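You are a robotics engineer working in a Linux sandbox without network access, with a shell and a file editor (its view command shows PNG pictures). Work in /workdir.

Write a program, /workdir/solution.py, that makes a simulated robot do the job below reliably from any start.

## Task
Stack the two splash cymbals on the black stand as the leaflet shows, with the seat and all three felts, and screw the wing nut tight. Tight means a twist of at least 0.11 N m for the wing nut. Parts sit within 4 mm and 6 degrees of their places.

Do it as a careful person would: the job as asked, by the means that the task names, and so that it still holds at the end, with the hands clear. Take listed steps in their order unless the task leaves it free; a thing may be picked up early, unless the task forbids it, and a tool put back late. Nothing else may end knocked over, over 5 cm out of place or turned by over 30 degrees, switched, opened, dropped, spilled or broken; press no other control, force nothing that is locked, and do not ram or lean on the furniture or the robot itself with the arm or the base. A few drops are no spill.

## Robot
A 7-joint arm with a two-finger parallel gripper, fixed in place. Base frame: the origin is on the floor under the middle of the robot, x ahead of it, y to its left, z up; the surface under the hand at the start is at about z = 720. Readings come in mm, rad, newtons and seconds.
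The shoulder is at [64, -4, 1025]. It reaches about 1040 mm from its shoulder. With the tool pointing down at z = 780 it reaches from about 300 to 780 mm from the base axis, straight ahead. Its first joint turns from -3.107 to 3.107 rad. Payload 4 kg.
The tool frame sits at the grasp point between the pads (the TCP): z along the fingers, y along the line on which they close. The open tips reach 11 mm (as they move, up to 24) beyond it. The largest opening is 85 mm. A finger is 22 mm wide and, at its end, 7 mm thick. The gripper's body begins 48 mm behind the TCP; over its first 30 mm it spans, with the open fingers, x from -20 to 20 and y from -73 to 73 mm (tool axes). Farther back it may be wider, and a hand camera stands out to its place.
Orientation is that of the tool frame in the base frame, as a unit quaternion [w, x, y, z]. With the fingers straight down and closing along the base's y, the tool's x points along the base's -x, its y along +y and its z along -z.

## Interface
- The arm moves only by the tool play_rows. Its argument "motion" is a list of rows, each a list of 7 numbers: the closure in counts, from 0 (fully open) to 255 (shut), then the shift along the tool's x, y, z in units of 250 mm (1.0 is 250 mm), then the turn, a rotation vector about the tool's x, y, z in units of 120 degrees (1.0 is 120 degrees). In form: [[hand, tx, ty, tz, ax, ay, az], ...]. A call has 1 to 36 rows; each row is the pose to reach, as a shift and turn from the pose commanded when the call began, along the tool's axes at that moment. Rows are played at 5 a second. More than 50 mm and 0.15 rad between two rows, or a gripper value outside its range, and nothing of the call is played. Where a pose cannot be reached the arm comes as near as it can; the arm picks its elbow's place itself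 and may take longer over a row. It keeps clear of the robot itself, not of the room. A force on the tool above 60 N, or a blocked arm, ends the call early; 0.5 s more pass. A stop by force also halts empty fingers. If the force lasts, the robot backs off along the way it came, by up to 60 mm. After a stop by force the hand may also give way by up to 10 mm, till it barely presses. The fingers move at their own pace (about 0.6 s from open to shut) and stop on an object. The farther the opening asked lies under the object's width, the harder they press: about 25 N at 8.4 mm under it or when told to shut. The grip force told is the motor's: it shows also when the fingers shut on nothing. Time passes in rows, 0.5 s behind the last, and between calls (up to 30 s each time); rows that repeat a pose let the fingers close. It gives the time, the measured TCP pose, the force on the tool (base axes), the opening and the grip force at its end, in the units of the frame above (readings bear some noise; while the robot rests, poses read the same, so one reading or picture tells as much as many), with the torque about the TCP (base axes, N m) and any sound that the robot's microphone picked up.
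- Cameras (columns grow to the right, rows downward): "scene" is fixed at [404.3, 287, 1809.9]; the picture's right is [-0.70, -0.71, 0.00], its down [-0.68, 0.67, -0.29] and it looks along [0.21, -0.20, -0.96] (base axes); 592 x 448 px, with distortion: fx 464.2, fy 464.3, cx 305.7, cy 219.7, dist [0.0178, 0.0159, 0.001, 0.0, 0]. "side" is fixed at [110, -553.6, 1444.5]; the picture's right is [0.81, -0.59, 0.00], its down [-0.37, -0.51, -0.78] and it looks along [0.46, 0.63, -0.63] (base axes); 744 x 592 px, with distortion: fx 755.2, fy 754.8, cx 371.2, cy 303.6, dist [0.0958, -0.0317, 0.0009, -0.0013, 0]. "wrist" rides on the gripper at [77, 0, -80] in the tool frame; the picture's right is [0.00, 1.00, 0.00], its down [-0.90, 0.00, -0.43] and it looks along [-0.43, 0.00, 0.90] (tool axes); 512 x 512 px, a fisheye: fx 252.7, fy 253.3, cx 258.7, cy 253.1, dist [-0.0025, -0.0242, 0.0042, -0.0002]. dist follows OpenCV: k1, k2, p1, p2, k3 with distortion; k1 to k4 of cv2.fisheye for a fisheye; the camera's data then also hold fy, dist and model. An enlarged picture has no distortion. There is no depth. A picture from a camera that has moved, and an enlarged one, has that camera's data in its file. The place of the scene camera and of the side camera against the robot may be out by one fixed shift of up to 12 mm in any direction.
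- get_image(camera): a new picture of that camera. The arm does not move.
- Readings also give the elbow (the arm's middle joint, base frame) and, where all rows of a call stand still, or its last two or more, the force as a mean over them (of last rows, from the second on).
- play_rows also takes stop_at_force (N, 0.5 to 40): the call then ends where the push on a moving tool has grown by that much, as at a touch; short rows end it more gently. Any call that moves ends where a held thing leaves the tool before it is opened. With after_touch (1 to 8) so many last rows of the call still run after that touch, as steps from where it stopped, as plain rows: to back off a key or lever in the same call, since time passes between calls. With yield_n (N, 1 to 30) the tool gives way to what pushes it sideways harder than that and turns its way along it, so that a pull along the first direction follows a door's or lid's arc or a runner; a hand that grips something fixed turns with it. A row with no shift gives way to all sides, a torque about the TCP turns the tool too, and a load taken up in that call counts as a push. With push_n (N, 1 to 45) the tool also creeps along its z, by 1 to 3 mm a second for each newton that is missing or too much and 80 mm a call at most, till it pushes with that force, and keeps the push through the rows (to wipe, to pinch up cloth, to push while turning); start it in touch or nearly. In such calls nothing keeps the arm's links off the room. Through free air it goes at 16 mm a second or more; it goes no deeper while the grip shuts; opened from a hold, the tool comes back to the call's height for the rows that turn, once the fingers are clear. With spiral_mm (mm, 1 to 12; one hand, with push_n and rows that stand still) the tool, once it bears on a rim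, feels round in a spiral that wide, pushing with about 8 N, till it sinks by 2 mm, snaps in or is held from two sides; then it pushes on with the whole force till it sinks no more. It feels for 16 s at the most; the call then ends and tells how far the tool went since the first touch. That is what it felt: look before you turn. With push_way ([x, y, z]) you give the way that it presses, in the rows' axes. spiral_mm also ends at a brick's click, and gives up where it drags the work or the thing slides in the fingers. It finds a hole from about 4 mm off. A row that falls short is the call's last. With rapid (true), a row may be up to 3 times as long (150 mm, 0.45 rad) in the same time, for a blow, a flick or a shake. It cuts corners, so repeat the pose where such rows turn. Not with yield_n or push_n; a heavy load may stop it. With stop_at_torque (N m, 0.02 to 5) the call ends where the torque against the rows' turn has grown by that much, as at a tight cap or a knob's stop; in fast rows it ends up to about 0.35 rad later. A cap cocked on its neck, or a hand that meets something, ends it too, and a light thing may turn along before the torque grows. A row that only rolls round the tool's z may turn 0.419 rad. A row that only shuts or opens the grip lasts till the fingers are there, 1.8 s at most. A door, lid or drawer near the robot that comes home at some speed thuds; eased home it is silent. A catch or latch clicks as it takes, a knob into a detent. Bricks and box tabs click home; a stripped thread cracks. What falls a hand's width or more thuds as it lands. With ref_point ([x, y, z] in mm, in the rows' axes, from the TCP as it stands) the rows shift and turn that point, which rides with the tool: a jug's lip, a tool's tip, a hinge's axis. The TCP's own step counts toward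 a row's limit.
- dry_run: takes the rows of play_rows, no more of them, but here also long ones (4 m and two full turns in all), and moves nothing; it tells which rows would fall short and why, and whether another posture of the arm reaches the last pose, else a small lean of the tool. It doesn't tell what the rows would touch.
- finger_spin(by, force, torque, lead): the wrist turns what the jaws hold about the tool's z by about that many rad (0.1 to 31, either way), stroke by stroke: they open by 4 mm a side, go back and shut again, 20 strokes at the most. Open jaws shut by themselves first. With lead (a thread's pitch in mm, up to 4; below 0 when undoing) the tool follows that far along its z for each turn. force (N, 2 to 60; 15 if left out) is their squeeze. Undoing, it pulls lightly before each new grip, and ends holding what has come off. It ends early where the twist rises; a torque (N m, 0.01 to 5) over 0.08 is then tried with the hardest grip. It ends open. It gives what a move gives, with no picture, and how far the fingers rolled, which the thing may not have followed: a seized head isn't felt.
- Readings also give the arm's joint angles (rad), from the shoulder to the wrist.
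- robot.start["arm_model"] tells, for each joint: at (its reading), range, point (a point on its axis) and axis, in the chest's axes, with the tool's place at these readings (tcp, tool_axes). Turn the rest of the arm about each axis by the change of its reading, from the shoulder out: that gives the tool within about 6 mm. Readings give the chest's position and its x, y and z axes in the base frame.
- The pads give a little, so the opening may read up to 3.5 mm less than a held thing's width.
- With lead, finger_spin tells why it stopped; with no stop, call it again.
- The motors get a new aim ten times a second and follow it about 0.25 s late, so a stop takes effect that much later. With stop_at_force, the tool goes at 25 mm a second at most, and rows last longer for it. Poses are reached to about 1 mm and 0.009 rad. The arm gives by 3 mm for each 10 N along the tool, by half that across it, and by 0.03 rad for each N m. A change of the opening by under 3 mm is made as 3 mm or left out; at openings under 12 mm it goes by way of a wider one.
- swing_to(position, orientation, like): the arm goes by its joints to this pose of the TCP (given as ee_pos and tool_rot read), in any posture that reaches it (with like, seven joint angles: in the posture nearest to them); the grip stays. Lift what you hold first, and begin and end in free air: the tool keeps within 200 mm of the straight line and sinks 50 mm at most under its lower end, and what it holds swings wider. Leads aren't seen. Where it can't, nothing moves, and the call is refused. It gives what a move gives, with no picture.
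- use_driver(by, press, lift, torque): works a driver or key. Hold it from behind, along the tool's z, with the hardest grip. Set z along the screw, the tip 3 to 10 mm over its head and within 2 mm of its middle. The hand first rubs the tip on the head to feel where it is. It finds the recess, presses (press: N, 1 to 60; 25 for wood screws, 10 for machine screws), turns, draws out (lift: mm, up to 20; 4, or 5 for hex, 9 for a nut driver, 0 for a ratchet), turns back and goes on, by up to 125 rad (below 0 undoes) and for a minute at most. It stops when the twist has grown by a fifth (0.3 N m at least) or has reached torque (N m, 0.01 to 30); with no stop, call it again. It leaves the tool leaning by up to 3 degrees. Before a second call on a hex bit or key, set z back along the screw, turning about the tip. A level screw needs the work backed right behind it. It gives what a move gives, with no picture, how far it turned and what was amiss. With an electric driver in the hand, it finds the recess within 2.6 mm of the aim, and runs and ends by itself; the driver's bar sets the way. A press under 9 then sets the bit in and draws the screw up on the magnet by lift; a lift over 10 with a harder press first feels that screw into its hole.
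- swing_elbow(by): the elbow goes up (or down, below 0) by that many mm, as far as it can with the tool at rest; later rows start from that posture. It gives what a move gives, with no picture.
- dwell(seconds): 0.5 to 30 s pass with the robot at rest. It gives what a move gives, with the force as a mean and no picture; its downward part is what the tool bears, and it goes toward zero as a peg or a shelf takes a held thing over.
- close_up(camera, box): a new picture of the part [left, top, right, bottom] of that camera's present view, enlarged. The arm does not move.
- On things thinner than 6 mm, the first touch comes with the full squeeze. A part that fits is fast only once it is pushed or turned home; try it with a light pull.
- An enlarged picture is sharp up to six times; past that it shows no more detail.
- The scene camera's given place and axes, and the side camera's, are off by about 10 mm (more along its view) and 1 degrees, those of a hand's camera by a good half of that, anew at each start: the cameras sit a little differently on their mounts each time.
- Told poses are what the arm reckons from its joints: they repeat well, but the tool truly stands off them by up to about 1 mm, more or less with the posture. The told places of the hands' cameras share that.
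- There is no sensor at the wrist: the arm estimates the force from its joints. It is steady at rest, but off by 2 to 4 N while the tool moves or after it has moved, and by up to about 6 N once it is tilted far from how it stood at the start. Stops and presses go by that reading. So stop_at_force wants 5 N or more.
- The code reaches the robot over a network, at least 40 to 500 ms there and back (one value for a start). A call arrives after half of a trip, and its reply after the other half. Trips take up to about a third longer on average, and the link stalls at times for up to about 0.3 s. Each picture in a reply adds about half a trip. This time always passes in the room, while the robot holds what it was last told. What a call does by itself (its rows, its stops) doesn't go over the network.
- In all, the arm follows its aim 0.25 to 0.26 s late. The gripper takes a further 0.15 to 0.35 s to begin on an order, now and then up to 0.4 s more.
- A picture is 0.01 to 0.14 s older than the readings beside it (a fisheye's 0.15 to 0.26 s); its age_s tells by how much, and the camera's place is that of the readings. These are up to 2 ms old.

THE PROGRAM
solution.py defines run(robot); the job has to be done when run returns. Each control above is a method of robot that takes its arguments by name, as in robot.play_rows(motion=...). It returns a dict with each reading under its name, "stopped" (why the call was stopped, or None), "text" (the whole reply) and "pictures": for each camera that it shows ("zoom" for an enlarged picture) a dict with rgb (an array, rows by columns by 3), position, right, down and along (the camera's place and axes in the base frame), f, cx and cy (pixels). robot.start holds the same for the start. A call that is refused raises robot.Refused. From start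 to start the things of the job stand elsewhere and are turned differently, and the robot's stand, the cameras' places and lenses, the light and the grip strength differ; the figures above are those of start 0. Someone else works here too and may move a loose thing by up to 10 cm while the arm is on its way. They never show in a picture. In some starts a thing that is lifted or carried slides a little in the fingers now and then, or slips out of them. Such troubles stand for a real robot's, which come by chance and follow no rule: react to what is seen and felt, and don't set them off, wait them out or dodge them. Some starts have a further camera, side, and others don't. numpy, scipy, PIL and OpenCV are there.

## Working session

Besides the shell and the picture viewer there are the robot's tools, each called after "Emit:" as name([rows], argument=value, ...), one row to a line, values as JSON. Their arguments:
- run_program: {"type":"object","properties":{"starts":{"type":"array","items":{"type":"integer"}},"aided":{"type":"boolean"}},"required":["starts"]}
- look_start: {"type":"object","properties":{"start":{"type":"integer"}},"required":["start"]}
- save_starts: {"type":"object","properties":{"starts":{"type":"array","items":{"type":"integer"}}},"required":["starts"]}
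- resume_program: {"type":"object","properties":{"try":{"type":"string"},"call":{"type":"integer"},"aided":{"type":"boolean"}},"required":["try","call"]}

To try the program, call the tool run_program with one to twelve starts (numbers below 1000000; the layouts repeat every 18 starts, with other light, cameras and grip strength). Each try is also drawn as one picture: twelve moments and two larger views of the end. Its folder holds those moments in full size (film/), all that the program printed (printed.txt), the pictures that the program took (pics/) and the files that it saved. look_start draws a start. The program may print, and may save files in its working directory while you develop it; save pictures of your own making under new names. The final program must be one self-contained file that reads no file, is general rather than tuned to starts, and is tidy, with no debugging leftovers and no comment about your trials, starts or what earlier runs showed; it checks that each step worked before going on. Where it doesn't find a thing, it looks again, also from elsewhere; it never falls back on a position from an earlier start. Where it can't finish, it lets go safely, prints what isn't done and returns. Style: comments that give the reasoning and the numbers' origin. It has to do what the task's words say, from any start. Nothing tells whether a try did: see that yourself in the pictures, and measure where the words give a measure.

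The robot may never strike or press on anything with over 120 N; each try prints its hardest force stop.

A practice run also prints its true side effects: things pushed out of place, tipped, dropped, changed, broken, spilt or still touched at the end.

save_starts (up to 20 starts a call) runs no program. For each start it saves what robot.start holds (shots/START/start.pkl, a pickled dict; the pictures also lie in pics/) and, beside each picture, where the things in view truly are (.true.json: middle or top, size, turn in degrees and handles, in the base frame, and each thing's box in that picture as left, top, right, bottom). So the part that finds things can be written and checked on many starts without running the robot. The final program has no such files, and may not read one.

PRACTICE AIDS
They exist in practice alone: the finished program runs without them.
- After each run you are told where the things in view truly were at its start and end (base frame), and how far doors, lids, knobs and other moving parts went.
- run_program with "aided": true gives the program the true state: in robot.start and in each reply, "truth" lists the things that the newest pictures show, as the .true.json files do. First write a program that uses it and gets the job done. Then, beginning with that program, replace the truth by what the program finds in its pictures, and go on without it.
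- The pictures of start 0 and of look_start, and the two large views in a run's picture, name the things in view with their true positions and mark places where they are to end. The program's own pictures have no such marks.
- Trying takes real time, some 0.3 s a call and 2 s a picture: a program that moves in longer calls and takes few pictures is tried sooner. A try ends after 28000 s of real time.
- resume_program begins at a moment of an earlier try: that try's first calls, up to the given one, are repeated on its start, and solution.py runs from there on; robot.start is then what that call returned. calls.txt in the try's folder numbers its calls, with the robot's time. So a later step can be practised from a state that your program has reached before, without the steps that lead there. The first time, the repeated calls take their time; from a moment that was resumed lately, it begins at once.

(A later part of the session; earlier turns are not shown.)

Emit:
run_program(starts=[20,21,22,23,25,26,29,30,31,32,34,35], aided=true)

```text
start 20: the program ran to its end; ended at 28 s after 18 calls; force stops 0; side effects: none; picture: runs/013_start20/film.png
truly, at the start (base frame, mm): cymbal stand middle [599.0, -30.0, 795.0], turned 130.0 degrees; cymbal seat middle [450.0, 62.0, 743.0], turned 169.0 degrees; cymbal felt middle [468.0, -171.0, 726.0], turned 17.0 degrees; large splash cymbal middle [586.0, 341.0, 780.0], turned -67.0 degrees; cymbal felt middle [595.0, -181.0, 726.0], turned 98.0 degrees; small splash cymbal middle [628.0, -275.0, 781.0], turned -90.0 degrees; cymbal felt middle [629.0, 200.0, 726.0], turned -172.0 degrees; wing nut middle [444.0, -98.0, 732.0], turned -23.0 degrees; cymbal rest middle [586.0, 341.0, 760.0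], turned -67.0 degrees
truly, at the end (base frame, mm): cymbal stand middle [599.0, -30.0, 795.0], turned 130.0 degrees; cymbal seat middle [450.0, 62.0, 743.0], turned 169.0 degrees; cymbal felt middle [468.0, -171.0, 726.0], turned 17.0 degrees; large splash cymbal middle [586.0, 341.0, 780.0], turned -67.0 degrees; cymbal felt middle [595.0, -181.0, 726.0], turned 98.0 degrees; small splash cymbal middle [628.0, -275.0, 781.0], turned -90.0 degrees; cymbal felt middle [629.0, 200.0, 726.0], turned -172.0 degrees; wing nut middle [444.0, -98.0, 732.0], turned -23.0 degrees; cymbal rest middle [586.0, 341.0, 760.0], turned -67.0 degrees; cymbal rest middle [628.0, -275.0, 760.0], turned -90.0 degrees
[ 0.   -0.22  0.    2.1   0.    0.83  0.  ]
 t 8.2 p [400.0, 0.1, 1059.8] F [1.4, 0.5, -0.2] T [-0.05, 0.12, 0.03] w 85.0 0.1 stop None
[-0.03, -0.215, -0.023, 2.094, -0.005, 0.827, 0.01]
 t 16.4 p [540.6, -59.7, 930.1] F [1.2, -0.5, 0.7] T [-0.01, 0.15, 0.05] w 85.0 0.1 stop None
[-0.072, 0.518, 0.087, 1.552, -0.051, 1.075, 1.744] [-0.12  0.52  0.    1.56  0.    1.07  1.7 ]
 t 20.4 p [539.8, -59.3, 930.2] F [1.1, 0.6, 2.8] T [0.11, 0.24, 0.06] w 85.0 0.1 stop None
[0.18, 0.543, 0.48, 1.564, -0.272, 1.105, 0.367] [-0.12  0.52  0.    1.56  0.    1.07  0.12]
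 t 24.4 p [539.6, -60.0, 930.5] F [1.0, -0.1, 1.3] T [0.13, 0.13, 0.28] w 85.0 0.0 stop None
[0.407, 0.625, 0.874, 1.581, -0.51, 1.175, -0.995] [-0.12  0.52  0.    1.56  0.    1.07 -1.45]
 t 26.9 p [540.4, 60.4, 929.8] F [2.0, -0.4, -0.2] T [0.17, 0.26, 0.17] w 85.0 0.0 stop None
[0.663, 0.63, 0.887, 1.58, -0.517, 1.176, -1.239] [ 0.12  0.52  0.    1.56  0.    1.07 -1.7 ]

start 21: the program ran to its end; ended at 21 s after 18 calls; force stops 0; side effects: none; picture: runs/013_start21/film.png
truly, at the start (base frame, mm): cymbal stand middle [651.0, -36.0, 795.0], turned 41.0 degrees; cymbal seat middle [441.0, 173.0, 743.0], turned 175.0 degrees; cymbal felt middle [601.0, 115.0, 726.0], turned -105.0 degrees; large splash cymbal middle [544.0, 279.0, 780.0], turned -93.0 degrees; cymbal felt middle [486.0, -22.0, 726.0], turned -144.0 degrees; small splash cymbal middle [496.0, -301.0, 781.0], turned -72.0 degrees; cymbal felt middle [627.0, -220.0, 726.0], turned -175.0 degrees; wing nut middle [388.0, -60.0, 732.0], turned 84.0 degrees; cymbal rest middle [496.0, -301.0, 760.0], turned -72.0 degrees
truly, at the end (base frame, mm): cymbal stand middle [651.0, -36.0, 795.0], turned 41.0 degrees; cymbal seat middle [441.0, 173.0, 743.0], turned 175.0 degrees; cymbal felt middle [601.0, 115.0, 726.0], turned -105.0 degrees; large splash cymbal middle [544.0, 279.0, 780.0], turned -93.0 degrees; cymbal felt middle [486.0, -22.0, 726.0], turned -144.0 degrees; small splash cymbal middle [496.0, -301.0, 781.0], turned -72.0 degrees; cymbal felt middle [627.0, -220.0, 726.0], turned -175.0 degrees; wing nut middle [388.0, -60.0, 732.0], turned 84.0 degrees; cymbal rest middle [544.0, 279.0, 760.0], turned -93.0 degrees; leaflet middle [809.0, 330.0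, 853.0], turned -101.0 degrees; cymbal rest middle [496.0, -301.0, 760.0], turned -72.0 degrees
[ 0.   -0.22  0.    2.1   0.    0.83  0.  ]
 t 7.5 p [400.0, 0.0, 1060.2] F [0.2, -0.4, 1.1] T [0.07, 0.01, -0.13] w 85.2 0.0 stop None
[-0.021, -0.218, -0.01, 2.098, -0.01, 0.824, 0.01]
 t 12.2 p [539.8, -60.0, 929.0] F [-1.2, -0.4, 0.0] T [0.22, -0.02, -0.07] w 85.2 0.0 stop None
[-0.068, 0.518, 0.089, 1.557, -0.047, 1.072, 1.742] [-0.12  0.52  0.    1.56  0.    1.07  1.7 ]
 t 15.5 p [540.1, -59.5, 929.4] F [-1.7, -0.1, -0.5] T [0.1, -0.29, -0.13] w 85.2 0.0 stop None
[0.182, 0.541, 0.476, 1.569, -0.265, 1.094, 0.36] [-0.12  0.52  0.    1.56  0.    1.07  0.12]
 t 18.8 p [540.1, -59.8, 930.3] F [0.5, -0.4, 0.4] T [0.16, 0.11, 0.01] w 85.2 0.1 stop None
[0.405, 0.627, 0.871, 1.578, -0.506, 1.178, -0.997] [-0.12  0.52  0.    1.56  0.    1.07 -1.45]
 t 20.3 p [539.6, 60.3, 929.5] F [0.4, -0.7, 0.2] T [0.19, 0.1, -0.19] w 85.2 0.1 stop None
[0.663, 0.632, 0.887, 1.58, -0.515, 1.18, -1.237] [ 0.12  0.52  0.    1.56  0.    1.07 -1.7 ]

start 22: the program ran to its end; ended at 24 s after 18 calls; force stops 0; side effects: none; picture: runs/013_start22/film.png
truly, at the start (base frame, mm): cymbal stand middle [681.0, -7.0, 795.0], turned -95.0 degrees; cymbal seat middle [761.0, 128.0, 743.0], turned 107.0 degrees; cymbal felt middle [848.0, -40.0, 726.0], turned 19.0 degrees; large splash cymbal middle [717.0, 258.0, 780.0], turned -116.0 degrees; cymbal felt middle [545.0, 9.0, 726.0], turned -102.0 degrees; small splash cymbal middle [587.0, -208.0, 781.0], turned -96.0 degrees; cymbal felt middle [573.0, 208.0, 726.0], turned -6.0 degrees; wing nut middle [689.0, 141.0, 732.0], turned 153.0 degrees; cymbal rest middle [587.0, -208.0, 760.0], turned -96.0 degrees
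truly, at the end (base frame, mm): cymbal stand middle [681.0, -7.0, 795.0], turned -95.0 degrees; cymbal seat middle [761.0, 128.0, 743.0], turned 107.0 degrees; cymbal felt middle [848.0, -40.0, 726.0], turned 19.0 degrees; large splash cymbal middle [717.0, 258.0, 780.0], turned -116.0 degrees; cymbal felt middle [545.0, 9.0, 726.0], turned -102.0 degrees; small splash cymbal middle [587.0, -208.0, 781.0], turned -96.0 degrees; cymbal felt middle [573.0, 208.0, 726.0], turned -6.0 degrees; wing nut middle [689.0, 141.0, 732.0], turned 153.0 degrees; cymbal rest middle [717.0, 258.0, 760.0], turned -116.0 degrees; cymbal rest middle [587.0, -208.0, 760.0], turned -96.0 degrees
[ 0.   -0.22  0.    2.1   0.    0.83  0.  ]
 t 7.6 p [399.7, -0.6, 1059.8] F [1.5, 1.4, -0.6] T [-0.06, -0.03, -0.13] w 85.3 0.0 stop None
[-0.012, -0.218, 0.0, 2.096, -0.01, 0.826, 0.021]
 t 14.1 p [540.0, -60.3, 930.1] F [-0.1, -0.3, 1.4] T [0.14, -0.11, 0.15] w 85.3 0.0 stop None
[-0.087, 0.517, 0.059, 1.555, -0.03, 1.072, 1.723] [-0.12  0.52  0.    1.56  0.    1.07  1.7 ]
 t 17.7 p [540.0, -59.9, 929.9] F [-0.5, -0.8, 0.8] T [0.37, -0.13, 0.04] w 85.3 0.2 stop None
[0.176, 0.541, 0.476, 1.567, -0.274, 1.101, 0.367] [-0.12  0.52  0.    1.56  0.    1.07  0.12]
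 t 21.4 p [540.6, -59.5, 929.6] F [1.0, 0.7, -2.4] T [0.12, -0.05, -0.08] w 85.3 0.1 stop None
[0.408, 0.632, 0.876, 1.573, -0.506, 1.182, -1.004] [-0.12  0.52  0.    1.56  0.    1.07 -1.45]
 t 23.3 p [539.9, 60.2, 929.9] F [0.1, -1.7, -0.9] T [0.32, -0.06, -0.02] w 85.3 0.1 stop None
[0.651, 0.627, 0.866, 1.573, -0.499, 1.18, -1.255] [ 0.12  0.52  0.    1.56  0.    1.07 -1.7 ]

start 23: the program ran to its end; ended at 21 s after 18 calls; force stops 0; side effects: none; picture: runs/013_start23/film.png
truly, at the start (base frame, mm): cymbal stand middle [713.0, -32.0, 795.0], turned 106.0 degrees; cymbal seat middle [858.0, -122.0, 743.0], turned -100.0 degrees; cymbal felt middle [715.0, -161.0, 726.0], turned 95.0 degrees; large splash cymbal middle [732.0, 275.0, 780.0], turned -100.0 degrees; cymbal felt middle [534.0, -222.0, 726.0], turned 152.0 degrees; small splash cymbal middle [793.0, -330.0, 781.0], turned -101.0 degrees; cymbal felt middle [561.0, 18.0, 726.0], turned 112.0 degrees; wing nut middle [647.0, -217.0, 732.0], turned 53.0 degrees; cymbal rest middle [732.0, 275.0, 760.0], turned -100.0 degrees
truly, at the end (base frame, mm): cymbal stand middle [713.0, -32.0, 795.0], turned 106.0 degrees; cymbal seat middle [858.0, -122.0, 743.0], turned -100.0 degrees; cymbal felt middle [715.0, -161.0, 726.0], turned 95.0 degrees; large splash cymbal middle [732.0, 275.0, 780.0], turned -100.0 degrees; cymbal felt middle [534.0, -222.0, 726.0], turned 152.0 degrees; small splash cymbal middle [793.0, -330.0, 781.0], turned -101.0 degrees; cymbal felt middle [561.0, 18.0, 726.0], turned 112.0 degrees; wing nut middle [647.0, -217.0, 732.0], turned 53.0 degrees; cymbal rest middle [732.0, 275.0, 760.0], turned -100.0 degrees
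[ 0.   -0.22  0.    2.1   0.    0.83  0.  ]
 t 7.4 p [399.8, 0.1, 1059.9] F [-0.5, 2.1, 0.2] T [-0.33, 0.08, -0.35] w 85.2 0.0 stop None
[-0.007, -0.216, 0.0, 2.096, -0.005, 0.826, 0.01]
 t 12.0 p [540.3, -60.5, 930.5] F [0.4, 0.9, -0.1] T [-0.17, 0.07, -0.23] w 85.2 0.0 stop None
[-0.086, 0.515, 0.065, 1.557, -0.037, 1.07, 1.731] [-0.12  0.52  0.    1.56  0.    1.07  1.7 ]
 t 15.3 p [540.2, -59.7, 930.3] F [-1.0, 0.6, 0.7] T [-0.21, -0.08, -0.2] w 85.2 0.0 stop None
[0.161, 0.536, 0.45, 1.567, -0.258, 1.094, 0.354] [-0.12  0.52  0.    1.56  0.    1.07  0.12]
 t 18.6 p [539.8, -60.0, 930.2] F [-0.3, 1.4, 0.2] T [-0.1, 0.01, -0.14] w 85.2 0.0 stop None
[0.412, 0.628, 0.885, 1.58, -0.515, 1.178, -0.993] [-0.12  0.52  0.    1.56  0.    1.07 -1.45]
 t 20.3 p [540.5, 60.4, 930.2] F [0.6, 0.2, -0.1] T [-0.17, 0.11, -0.07] w 85.2 0.1 stop None
[0.656, 0.627, 0.874, 1.578, -0.508, 1.176, -1.248] [ 0.12  0.52  0.    1.56  0.    1.07 -1.7 ]

start 25: the program ran to its end; ended at 23 s after 18 calls; force stops 0; side effects: none; picture: runs/013_start25/film.png
truly, at the start (base frame, mm): cymbal stand middle [721.0, 21.0, 795.0], turned -75.0 degrees; cymbal seat middle [532.0, 287.0, 743.0], turned 95.0 degrees; cymbal felt middle [654.0, -151.0, 726.0], turned 170.0 degrees; large splash cymbal middle [666.0, 321.0, 780.0], turned -111.0 degrees; cymbal felt middle [738.0, -150.0, 726.0], turned -6.0 degrees; small splash cymbal middle [841.0, -268.0, 781.0], turned -89.0 degrees; cymbal felt middle [737.0, 193.0, 726.0], turned -162.0 degrees; wing nut middle [891.0, 19.0, 732.0], turned 173.0 degrees; cymbal rest middle [666.0, 321.0, 760.0], turned -111.0 degrees
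truly, at the end (base frame, mm): cymbal stand middle [721.0, 21.0, 795.0], turned -75.0 degrees; cymbal seat middle [532.0, 287.0, 743.0], turned 95.0 degrees; cymbal felt middle [654.0, -151.0, 726.0], turned 170.0 degrees; large splash cymbal middle [666.0, 321.0, 780.0], turned -111.0 degrees; cymbal felt middle [738.0, -150.0, 726.0], turned -6.0 degrees; small splash cymbal middle [841.0, -268.0, 781.0], turned -89.0 degrees; cymbal felt middle [737.0, 193.0, 726.0], turned -162.0 degrees; wing nut middle [891.0, 19.0, 732.0], turned 173.0 degrees; cymbal rest middle [666.0, 321.0, 760.0], turned -111.0 degrees
[ 0.   -0.22  0.    2.1   0.    0.83  0.  ]
 t 8.5 p [399.9, -0.3, 1060.3] F [0.0, 0.5, -1.3] T [0.07, 0.13, -0.01] w 85.2 0.0 stop None
[-0.023, -0.216, -0.009, 2.094, -0.014, 0.826, 0.019]
 t 14.1 p [540.4, -60.0, 929.6] F [-0.5, -0.8, -1.0] T [0.06, -0.18, 0.04] w 85.2 0.0 stop None
[-0.072, 0.52, 0.084, 1.552, -0.042, 1.077, 1.733] [-0.12  0.52  0.    1.56  0.    1.07  1.7 ]
 t 17.6 p [540.5, -59.9, 930.0] F [-0.9, -0.4, -0.3] T [0.09, -0.08, 0.0] w 85.2 0.0 stop None
[0.178, 0.541, 0.469, 1.567, -0.26, 1.098, 0.354] [-0.12  0.52  0.    1.56  0.    1.07  0.12]
 t 21.1 p [539.4, -59.6, 929.6] F [0.4, 0.4, -0.5] T [-0.05, 0.01, 0.1] w 85.2 0.1 stop None
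[0.405, 0.623, 0.867, 1.583, -0.504, 1.169, -1.0] [-0.12  0.52  0.    1.56  0.    1.07 -1.45]
 t 22.8 p [539.9, 60.1, 930.3] F [0.1, -0.6, -1.2] T [0.03, -0.07, -0.03] w 85.2 0.0 stop None
[0.66, 0.63, 0.881, 1.576, -0.511, 1.182, -1.243] [ 0.12  0.52  0.    1.56  0.    1.07 -1.7 ]

start 26: the program ran to its end; ended at 24 s after 18 calls; force stops 0; side effects: none; picture: runs/013_start26/film.png
truly, at the start (base frame, mm): cymbal stand middle [633.0, 9.0, 795.0], turned -93.0 degrees; cymbal seat middle [468.0, -88.0, 743.0], turned 169.0 degrees; cymbal felt middle [604.0, 246.0, 726.0], turned 46.0 degrees; large splash cymbal middle [498.0, 246.0, 780.0], turned -72.0 degrees; cymbal felt middle [782.0, -108.0, 726.0], turned -118.0 degrees; small splash cymbal middle [570.0, -287.0, 781.0], turned -92.0 degrees; cymbal felt middle [675.0, -133.0, 726.0], turned 83.0 degrees; wing nut middle [333.0, -193.0, 732.0], turned 66.0 degrees; cymbal rest middle [570.0, -287.0, 760.0], turned -92.0 degrees
truly, at the end (base frame, mm): cymbal stand middle [633.0, 9.0, 795.0], turned -93.0 degrees; cymbal seat middle [468.0, -88.0, 743.0], turned 169.0 degrees; cymbal felt middle [604.0, 246.0, 726.0], turned 46.0 degrees; large splash cymbal middle [498.0, 246.0, 780.0], turned -72.0 degrees; cymbal felt middle [782.0, -108.0, 726.0], turned -118.0 degrees; small splash cymbal middle [570.0, -287.0, 781.0], turned -92.0 degrees; cymbal felt middle [675.0, -133.0, 726.0], turned 83.0 degrees; wing nut middle [333.0, -193.0, 732.0], turned 66.0 degrees; cymbal rest middle [498.0, 246.0, 760.0], turned -72.0 degrees; cymbal rest middle [570.0, -287.0, 760.0], turned -92.0 degrees; leaflet middle [905.0, 214.0, 853.0], turned -94.0 degrees
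[ 0.   -0.22  0.    2.1   0.    0.83  0.  ]
 t 7.6 p [399.9, 0.1, 1060.1] F [-1.4, -1.1, -0.8] T [0.27, -0.46, 0.1] w 85.2 0.0 stop None
[0.042, -0.216, 0.037, 2.094, 0.014, 0.829, -0.012]
 t 13.7 p [540.0, -60.2, 929.4] F [-1.5, 0.1, 0.2] T [0.0, -0.43, 0.12] w 85.2 0.0 stop None
[-0.063, 0.518, 0.105, 1.557, -0.065, 1.072, 1.756] [-0.12  0.52  0.    1.56  0.    1.07  1.7 ]
 t 17.3 p [539.8, -60.1, 929.8] F [-0.5, 0.1, -1.3] T [0.0, -0.21, 0.03] w 85.2 0.0 stop None
[0.169, 0.538, 0.464, 1.569, -0.264, 1.096, 0.361] [-0.12  0.52  0.    1.56  0.    1.07  0.12]
 t 20.9 p [540.0, -59.6, 929.8] F [-0.3, 0.3, -0.5] T [-0.03, -0.26, -0.01] w 85.2 0.0 stop None
[0.414, 0.628, 0.883, 1.581, -0.513, 1.175, -0.995] [-0.12  0.52  0.    1.56  0.    1.07 -1.45]
 t 22.7 p [540.7, 60.1, 930.2] F [-0.6, -0.4, 0.1] T [-0.01, -0.27, -0.02] w 85.2 0.1 stop None
[0.651, 0.63, 0.871, 1.571, -0.506, 1.182, -1.25] [ 0.12  0.52  0.    1.56  0.    1.07 -1.7 ]

start 29: the program ran to its end; ended at 26 s after 18 calls; force stops 0; side effects: none; picture: runs/013_start29/film.png
truly, at the start (base frame, mm): cymbal stand middle [651.0, -36.0, 795.0], turned -97.0 degrees; cymbal seat middle [480.0, -145.0, 743.0], turned -117.0 degrees; cymbal felt middle [487.0, 35.0, 726.0], turned -144.0 degrees; large splash cymbal middle [620.0, 219.0, 780.0], turned -109.0 degrees; cymbal felt middle [835.0, -122.0, 726.0], turned 157.0 degrees; small splash cymbal middle [638.0, -361.0, 781.0], turned -101.0 degrees; cymbal felt middle [788.0, 81.0, 726.0], turned -139.0 degrees; wing nut middle [670.0, -194.0, 732.0], turned 111.0 degrees; cymbal rest middle [620.0, 219.0, 760.0], turned -109.0 degrees
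truly, at the end (base frame, mm): cymbal stand middle [651.0, -36.0, 795.0], turned -97.0 degrees; cymbal seat middle [480.0, -145.0, 743.0], turned -117.0 degrees; cymbal felt middle [487.0, 35.0, 726.0], turned -144.0 degrees; large splash cymbal middle [620.0, 219.0, 780.0], turned -109.0 degrees; cymbal felt middle [835.0, -122.0, 726.0], turned 157.0 degrees; small splash cymbal middle [638.0, -361.0, 781.0], turned -101.0 degrees; cymbal felt middle [788.0, 81.0, 726.0], turned -139.0 degrees; wing nut middle [670.0, -194.0, 732.0], turned 111.0 degrees; cymbal rest middle [620.0, 219.0, 760.0], turned -109.0 degrees; leaflet middle [948.0, 188.0, 853.0], turned -92.0 degrees
[ 0.   -0.22  0.    2.1   0.    0.83  0.  ]
 t 7.9 p [399.8, -0.4, 1059.7] F [-3.6, -0.9, 1.5] T [0.1, -0.38, 0.19] w 85.1 0.0 stop None
[-0.007, -0.22, 0.002, 2.1, -0.005, 0.822, 0.016]
 t 15.2 p [539.7, -59.9, 929.6] F [-2.0, 0.2, -1.6] T [0.05, -0.41, 0.11] w 85.1 0.1 stop None
[-0.084, 0.518, 0.066, 1.555, -0.037, 1.073, 1.724] [-0.12  0.52  0.    1.56  0.    1.07  1.7 ]
 t 19.0 p [539.4, -59.9, 929.9] F [-3.1, 0.2, -0.3] T [-0.01, -0.42, -0.05] w 85.1 0.0 stop None
[0.164, 0.539, 0.454, 1.567, -0.255, 1.098, 0.351] [-0.12  0.52  0.    1.56  0.    1.07  0.12]
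 t 22.8 p [539.8, -60.0, 930.0] F [-1.0, 0.2, 0.1] T [0.06, -0.36, 0.1] w 85.1 0.2 stop None
[0.407, 0.628, 0.876, 1.578, -0.508, 1.176, -0.998] [-0.12  0.52  0.    1.56  0.    1.07 -1.45]
 t 25.0 p [540.1, 59.9, 930.6] F [-1.6, -1.3, -1.1] T [0.27, -0.4, 0.05] w 85.1 0.0 stop None
[0.661, 0.63, 0.885, 1.578, -0.513, 1.182, -1.243] [ 0.12  0.52  0.    1.56  0.    1.07 -1.7 ]

start 30: the program ran to its end; ended at 20 s after 18 calls; force stops 0; side effects: none; picture: runs/013_start30/film.png
truly, at the start (base frame, mm): cymbal stand middle [542.0, 72.0, 795.0], turned 179.0 degrees; cymbal seat middle [451.0, -49.0, 743.0], turned -31.0 degrees; cymbal felt middle [638.0, 226.0, 726.0], turned -47.0 degrees; large splash cymbal middle [562.0, 368.0, 780.0], turned -59.0 degrees; cymbal felt middle [720.0, 20.0, 726.0], turned 45.0 degrees; small splash cymbal middle [700.0, -276.0, 781.0], turned -70.0 degrees; cymbal felt middle [482.0, 187.0, 726.0], turned 15.0 degrees; wing nut middle [544.0, -240.0, 732.0], turned 16.0 degrees; cymbal rest middle [562.0, 368.0, 760.0], turned -59.0 degrees
truly, at the end (base frame, mm): cymbal stand middle [542.0, 72.0, 795.0], turned 179.0 degrees; cymbal seat middle [451.0, -49.0, 743.0], turned -31.0 degrees; cymbal felt middle [638.0, 226.0, 726.0], turned -47.0 degrees; large splash cymbal middle [562.0, 368.0, 780.0], turned -59.0 degrees; cymbal felt middle [720.0, 20.0, 726.0], turned 45.0 degrees; small splash cymbal middle [700.0, -276.0, 781.0], turned -70.0 degrees; cymbal felt middle [482.0, 187.0, 726.0], turned 15.0 degrees; wing nut middle [544.0, -240.0, 732.0], turned 16.0 degrees; cymbal rest middle [562.0, 368.0, 760.0], turned -59.0 degrees; cymbal rest middle [700.0, -276.0, 760.0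], turned -70.0 degrees
[ 0.   -0.22  0.    2.1   0.    0.83  0.  ]
 t 6.7 p [400.1, -0.1, 1059.9] F [-1.4, 0.5, -2.0] T [-0.09, -0.18, -0.06] w 85.1 0.0 stop None
[0.021, -0.215, 0.023, 2.093, 0.005, 0.831, 0.0]
 t 11.4 p [539.7, -60.2, 930.2] F [-0.2, -0.1, 0.7] T [-0.13, 0.21, 0.12] w 85.1 0.0 stop None
[-0.07, 0.515, 0.093, 1.557, -0.058, 1.072, 1.744] [-0.12  0.52  0.    1.56  0.    1.07  1.7 ]
 t 14.7 p [540.3, -59.6, 930.0] F [-0.5, -0.1, -1.2] T [0.13, 0.08, 0.06] w 85.1 0.0 stop None
[0.182, 0.539, 0.475, 1.569, -0.262, 1.094, 0.356] [-0.12  0.52  0.    1.56  0.    1.07  0.12]
 t 18.0 p [539.9, -60.1, 930.4] F [0.0, -0.7, -1.7] T [0.03, 0.14, 0.05] w 85.1 0.0 stop None
[0.407, 0.623, 0.867, 1.581, -0.501, 1.171, -1.002] [-0.12  0.52  0.    1.56  0.    1.07 -1.45]
 t 19.7 p [540.0, 60.0, 930.2] F [-0.5, 0.3, -2.4] T [-0.03, 0.0, 0.16] w 85.1 0.0 stop None
[0.663, 0.63, 0.89, 1.581, -0.52, 1.178, -1.234] [ 0.12  0.52  0.    1.56  0.    1.07 -1.7 ]

start 31: the program ran to its end; ended at 24 s after 18 calls; force stops 0; side effects: none; picture: runs/013_start31/film.png
truly, at the start (base frame, mm): cymbal stand middle [729.0, 95.0, 795.0], turned -87.0 degrees; cymbal seat middle [720.0, 280.0, 743.0], turned 117.0 degrees; cymbal felt middle [659.0, -264.0, 726.0], turned 65.0 degrees; large splash cymbal middle [588.0, 357.0, 780.0], turned -71.0 degrees; cymbal felt middle [473.0, -99.0, 726.0], turned 109.0 degrees; small splash cymbal middle [538.0, -250.0, 781.0], turned -109.0 degrees; cymbal felt middle [511.0, 43.0, 726.0], turned 149.0 degrees; wing nut middle [610.0, 88.0, 732.0], turned -63.0 degrees; cymbal rest middle [538.0, -250.0, 760.0], turned -109.0 degrees
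truly, at the end (base frame, mm): cymbal stand middle [729.0, 95.0, 795.0], turned -87.0 degrees; cymbal seat middle [720.0, 280.0, 743.0], turned 117.0 degrees; cymbal felt middle [659.0, -264.0, 726.0], turned 65.0 degrees; large splash cymbal middle [588.0, 357.0, 780.0], turned -71.0 degrees; cymbal felt middle [473.0, -99.0, 726.0], turned 109.0 degrees; small splash cymbal middle [538.0, -250.0, 781.0], turned -109.0 degrees; cymbal felt middle [511.0, 43.0, 726.0], turned 149.0 degrees; wing nut middle [610.0, 88.0, 732.0], turned -63.0 degrees; cymbal rest middle [588.0, 357.0, 760.0], turned -71.0 degrees; cymbal rest middle [538.0, -250.0, 760.0], turned -109.0 degrees
[ 0.   -0.22  0.    2.1   0.    0.83  0.  ]
 t 8.0 p [399.9, -0.3, 1060.3] F [1.3, -0.8, 0.0] T [0.26, 0.12, 0.15] w 85.2 0.0 stop None
[0.01, -0.216, 0.017, 2.093, -0.003, 0.831, 0.012]
 t 14.5 p [540.1, -60.8, 929.5] F [-1.3, -1.3, 1.5] T [0.22, -0.26, 0.01] w 85.2 0.1 stop None
[-0.073, 0.518, 0.082, 1.557, -0.044, 1.07, 1.73] [-0.12  0.52  0.    1.56  0.    1.07  1.7 ]
 t 18.1 p [539.9, -60.0, 930.4] F [-0.8, 1.7, -1.0] T [-0.12, -0.16, 0.02] w 85.2 0.1 stop None
[0.173, 0.538, 0.469, 1.571, -0.269, 1.096, 0.363] [-0.12  0.52  0.    1.56  0.    1.07  0.12]
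 t 21.7 p [540.2, -59.7, 929.9] F [-1.6, 1.0, 1.0] T [-0.1, -0.17, -0.05] w 85.2 0.1 stop None
[0.401, 0.621, 0.864, 1.583, -0.504, 1.168, -1.002] [-0.12  0.52  0.    1.56  0.    1.07 -1.45]
 t 23.4 p [539.8, 60.4, 929.9] F [-1.5, -0.9, 0.6] T [0.05, -0.07, 0.01] w 85.2 0.0 stop None
[0.656, 0.634, 0.88, 1.573, -0.511, 1.187, -1.246] [ 0.12  0.52  0.    1.56  0.    1.07 -1.7 ]

start 32: the program ran to its end; ended at 26 s after 18 calls; force stops 0; side effects: none; picture: runs/013_start32/film.png
truly, at the start (base frame, mm): cymbal stand middle [679.0, 18.0, 795.0], turned -29.0 degrees; cymbal seat middle [466.0, 206.0, 743.0], turned 69.0 degrees; cymbal felt middle [523.0, 76.0, 726.0], turned 167.0 degrees; large splash cymbal middle [580.0, 412.0, 780.0], turned -115.0 degrees; cymbal felt middle [488.0, -46.0, 726.0], turned 100.0 degrees; small splash cymbal middle [684.0, -201.0, 781.0], turned -75.0 degrees; cymbal felt middle [556.0, 173.0, 726.0], turned 65.0 degrees; wing nut middle [569.0, -208.0, 732.0], turned -141.0 degrees; cymbal rest middle [580.0, 412.0, 760.0], turned -115.0 degrees
truly, at the end (base frame, mm): cymbal stand middle [679.0, 18.0, 795.0], turned -29.0 degrees; cymbal seat middle [466.0, 206.0, 743.0], turned 69.0 degrees; cymbal felt middle [523.0, 76.0, 726.0], turned 167.0 degrees; large splash cymbal middle [580.0, 412.0, 780.0], turned -115.0 degrees; cymbal felt middle [488.0, -46.0, 726.0], turned 100.0 degrees; small splash cymbal middle [684.0, -201.0, 781.0], turned -75.0 degrees; cymbal felt middle [556.0, 173.0, 726.0], turned 65.0 degrees; wing nut middle [569.0, -208.0, 732.0], turned -141.0 degrees; cymbal rest middle [684.0, -201.0, 760.0], turned -75.0 degrees; cymbal rest middle [580.0,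 412.0, 760.0], turned -115.0 degrees
[ 0.   -0.22  0.    2.1   0.    0.83  0.  ]
 t 7.4 p [400.0, -0.1, 1059.7] F [2.5, 0.2, -0.4] T [-0.09, 0.57, -0.21] w 85.3 0.1 stop None
[0.007, -0.216, 0.009, 2.094, 0.003, 0.829, 0.007]
 t 14.8 p [539.9, -59.8, 929.7] F [2.3, 0.1, 0.3] T [-0.22, 0.34, -0.17] w 85.3 0.1 stop None
[-0.077, 0.517, 0.08, 1.557, -0.047, 1.072, 1.738] [-0.12  0.52  0.    1.56  0.    1.07  1.7 ]
 t 18.7 p [539.7, -59.8, 929.7] F [-0.3, -0.9, -1.9] T [0.06, 0.01, -0.2] w 85.3 0.0 stop None
[0.176, 0.539, 0.473, 1.571, -0.267, 1.096, 0.358] [-0.12  0.52  0.    1.56  0.    1.07  0.12]
 t 22.6 p [540.4, -60.6, 930.0] F [-0.4, -0.2, -0.4] T [-0.02, -0.02, -0.32] w 85.3 0.0 stop None
[0.401, 0.628, 0.873, 1.576, -0.51, 1.178, -0.998] [-0.12  0.52  0.    1.56  0.    1.07 -1.45]
 t 25.0 p [539.9, 60.3, 930.7] F [0.9, -1.9, 1.1] T [0.17, 0.15, -0.19] w 85.3 0.0 stop None
[0.661, 0.63, 0.887, 1.578, -0.515, 1.182, -1.241] [ 0.12  0.52  0.    1.56  0.    1.07 -1.7 ]

start 34: the program ran to its end; ended at 27 s after 18 calls; force stops 0; side effects: none; picture: runs/013_start34/film.png
truly, at the start (base frame, mm): cymbal stand middle [615.0, 38.0, 795.0], turned -93.0 degrees; cymbal seat middle [530.0, 155.0, 743.0], turned -111.0 degrees; cymbal felt middle [475.0, -87.0, 726.0], turned -70.0 degrees; large splash cymbal middle [670.0, 367.0, 780.0], turned -90.0 degrees; cymbal felt middle [745.0, -68.0, 726.0], turned 85.0 degrees; small splash cymbal middle [740.0, -276.0, 781.0], turned -74.0 degrees; cymbal felt middle [712.0, 201.0, 726.0], turned -125.0 degrees; wing nut middle [833.0, -123.0, 732.0], turned 128.0 degrees; cymbal rest middle [670.0, 367.0, 760.0], turned -90.0 degrees
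truly, at the end (base frame, mm): cymbal stand middle [615.0, 38.0, 795.0], turned -93.0 degrees; cymbal seat middle [530.0, 155.0, 743.0], turned -111.0 degrees; cymbal felt middle [475.0, -87.0, 726.0], turned -70.0 degrees; large splash cymbal middle [670.0, 367.0, 780.0], turned -90.0 degrees; cymbal felt middle [745.0, -68.0, 726.0], turned 85.0 degrees; small splash cymbal middle [740.0, -276.0, 781.0], turned -74.0 degrees; cymbal felt middle [712.0, 201.0, 726.0], turned -125.0 degrees; wing nut middle [833.0, -123.0, 732.0], turned 128.0 degrees; cymbal rest middle [670.0, 367.0, 760.0], turned -90.0 degrees; cymbal rest middle [740.0, -276.0, 760.0], turned -74.0 degrees
[ 0.   -0.22  0.    2.1   0.    0.83  0.  ]
 t 8.0 p [400.3, 0.1, 1060.0] F [2.0, -0.9, 0.6] T [0.19, 0.23, 0.34] w 85.2 0.1 stop None
[-0.045, -0.213, -0.035, 2.091, -0.01, 0.831, 0.012]
 t 15.6 p [540.4, -59.5, 930.7] F [0.8, -0.6, 0.4] T [0.21, 0.08, 0.26] w 85.2 0.2 stop None
[-0.079, 0.513, 0.073, 1.559, -0.044, 1.068, 1.74] [-0.12  0.52  0.    1.56  0.    1.07  1.7 ]
 t 19.4 p [540.8, -59.5, 930.5] F [0.5, -0.6, 0.4] T [0.12, -0.02, 0.2] w 85.2 0.1 stop None
[0.173, 0.536, 0.466, 1.571, -0.265, 1.091, 0.361] [-0.12  0.52  0.    1.56  0.    1.07  0.12]
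 t 23.3 p [540.5, -59.0, 930.4] F [0.9, -1.0, 0.3] T [0.17, 0.09, 0.23] w 85.2 0.1 stop None
[0.408, 0.628, 0.88, 1.578, -0.513, 1.18, -0.997] [-0.12  0.52  0.    1.56  0.    1.07 -1.45]
 t 25.5 p [540.1, 60.4, 930.1] F [1.0, -1.8, 1.5] T [0.26, 0.01, 0.15] w 85.2 0.1 stop None
[0.653, 0.625, 0.867, 1.578, -0.506, 1.175, -1.248] [ 0.12  0.52  0.    1.56  0.    1.07 -1.7 ]

start 35: the program ran to its end; ended at 21 s after 18 calls; force stops 0; side effects: none; picture: runs/013_start35/film.png
truly, at the start (base frame, mm): cymbal stand middle [555.0, 65.0, 795.0], turned -102.0 degrees; cymbal seat middle [407.0, 298.0, 743.0], turned 34.0 degrees; cymbal felt middle [728.0, 108.0, 726.0], turned 174.0 degrees; large splash cymbal middle [530.0, 331.0, 780.0], turned -95.0 degrees; cymbal felt middle [430.0, 5.0, 726.0], turned -108.0 degrees; small splash cymbal middle [587.0, -249.0, 781.0], turned -91.0 degrees; cymbal felt middle [430.0, 172.0, 726.0], turned -30.0 degrees; wing nut middle [586.0, -164.0, 732.0], turned 14.0 degrees; cymbal rest middle [587.0, -249.0, 760.0], turned -91.0 degrees
truly, at the end (base frame, mm): cymbal stand middle [555.0, 65.0, 795.0], turned -102.0 degrees; cymbal seat middle [407.0, 298.0, 743.0], turned 34.0 degrees; cymbal felt middle [728.0, 108.0, 726.0], turned 174.0 degrees; large splash cymbal middle [530.0, 331.0, 780.0], turned -95.0 degrees; cymbal felt middle [430.0, 5.0, 726.0], turned -108.0 degrees; small splash cymbal middle [587.0, -249.0, 781.0], turned -91.0 degrees; cymbal felt middle [430.0, 172.0, 726.0], turned -30.0 degrees; wing nut middle [586.0, -164.0, 732.0], turned 14.0 degrees; cymbal rest middle [530.0, 331.0, 760.0], turned -95.0 degrees; cymbal rest middle [587.0, -249.0,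 760.0], turned -91.0 degrees; leaflet middle [784.0, 403.0, 853.0], turned -80.0 degrees
[ 0.   -0.22  0.    2.1   0.    0.83  0.  ]
 t 8.6 p [400.2, 0.2, 1060.3] F [0.3, -0.6, -0.3] T [0.19, 0.13, 0.1] w 85.1 0.1 stop None
[0.019, -0.215, 0.023, 2.091, 0.002, 0.833, 0.0]
 t 12.9 p [540.2, -61.2, 930.3] F [1.0, -1.7, -0.1] T [0.06, 0.16, -0.16] w 85.1 0.1 stop None
[-0.065, 0.515, 0.094, 1.559, -0.045, 1.068, 1.737] [-0.12  0.52  0.    1.56  0.    1.07  1.7 ]
 t 16.2 p [539.9, -60.4, 930.4] F [0.7, -1.8, -0.4] T [0.23, 0.08, 0.12] w 85.1 0.0 stop None
[0.166, 0.534, 0.452, 1.571, -0.25, 1.091, 0.347] [-0.12  0.52  0.    1.56  0.    1.07  0.12]
 t 19.4 p [539.9, -60.7, 930.1] F [0.4, -1.0, 0.7] T [0.18, 0.11, -0.04] w 85.1 0.0 stop None
[0.41, 0.628, 0.881, 1.58, -0.511, 1.176, -0.993] [-0.12  0.52  0.    1.56  0.    1.07 -1.45]
 t 21.1 p [540.6, 60.0, 930.5] F [1.8, -1.7, -0.2] T [0.16, 0.15, 0.08] w 85.1 0.0 stop None
[0.656, 0.627, 0.871, 1.576, -0.503, 1.175, -1.25] [ 0.12  0.52  0.    1.56  0.    1.07 -1.7 ]
```

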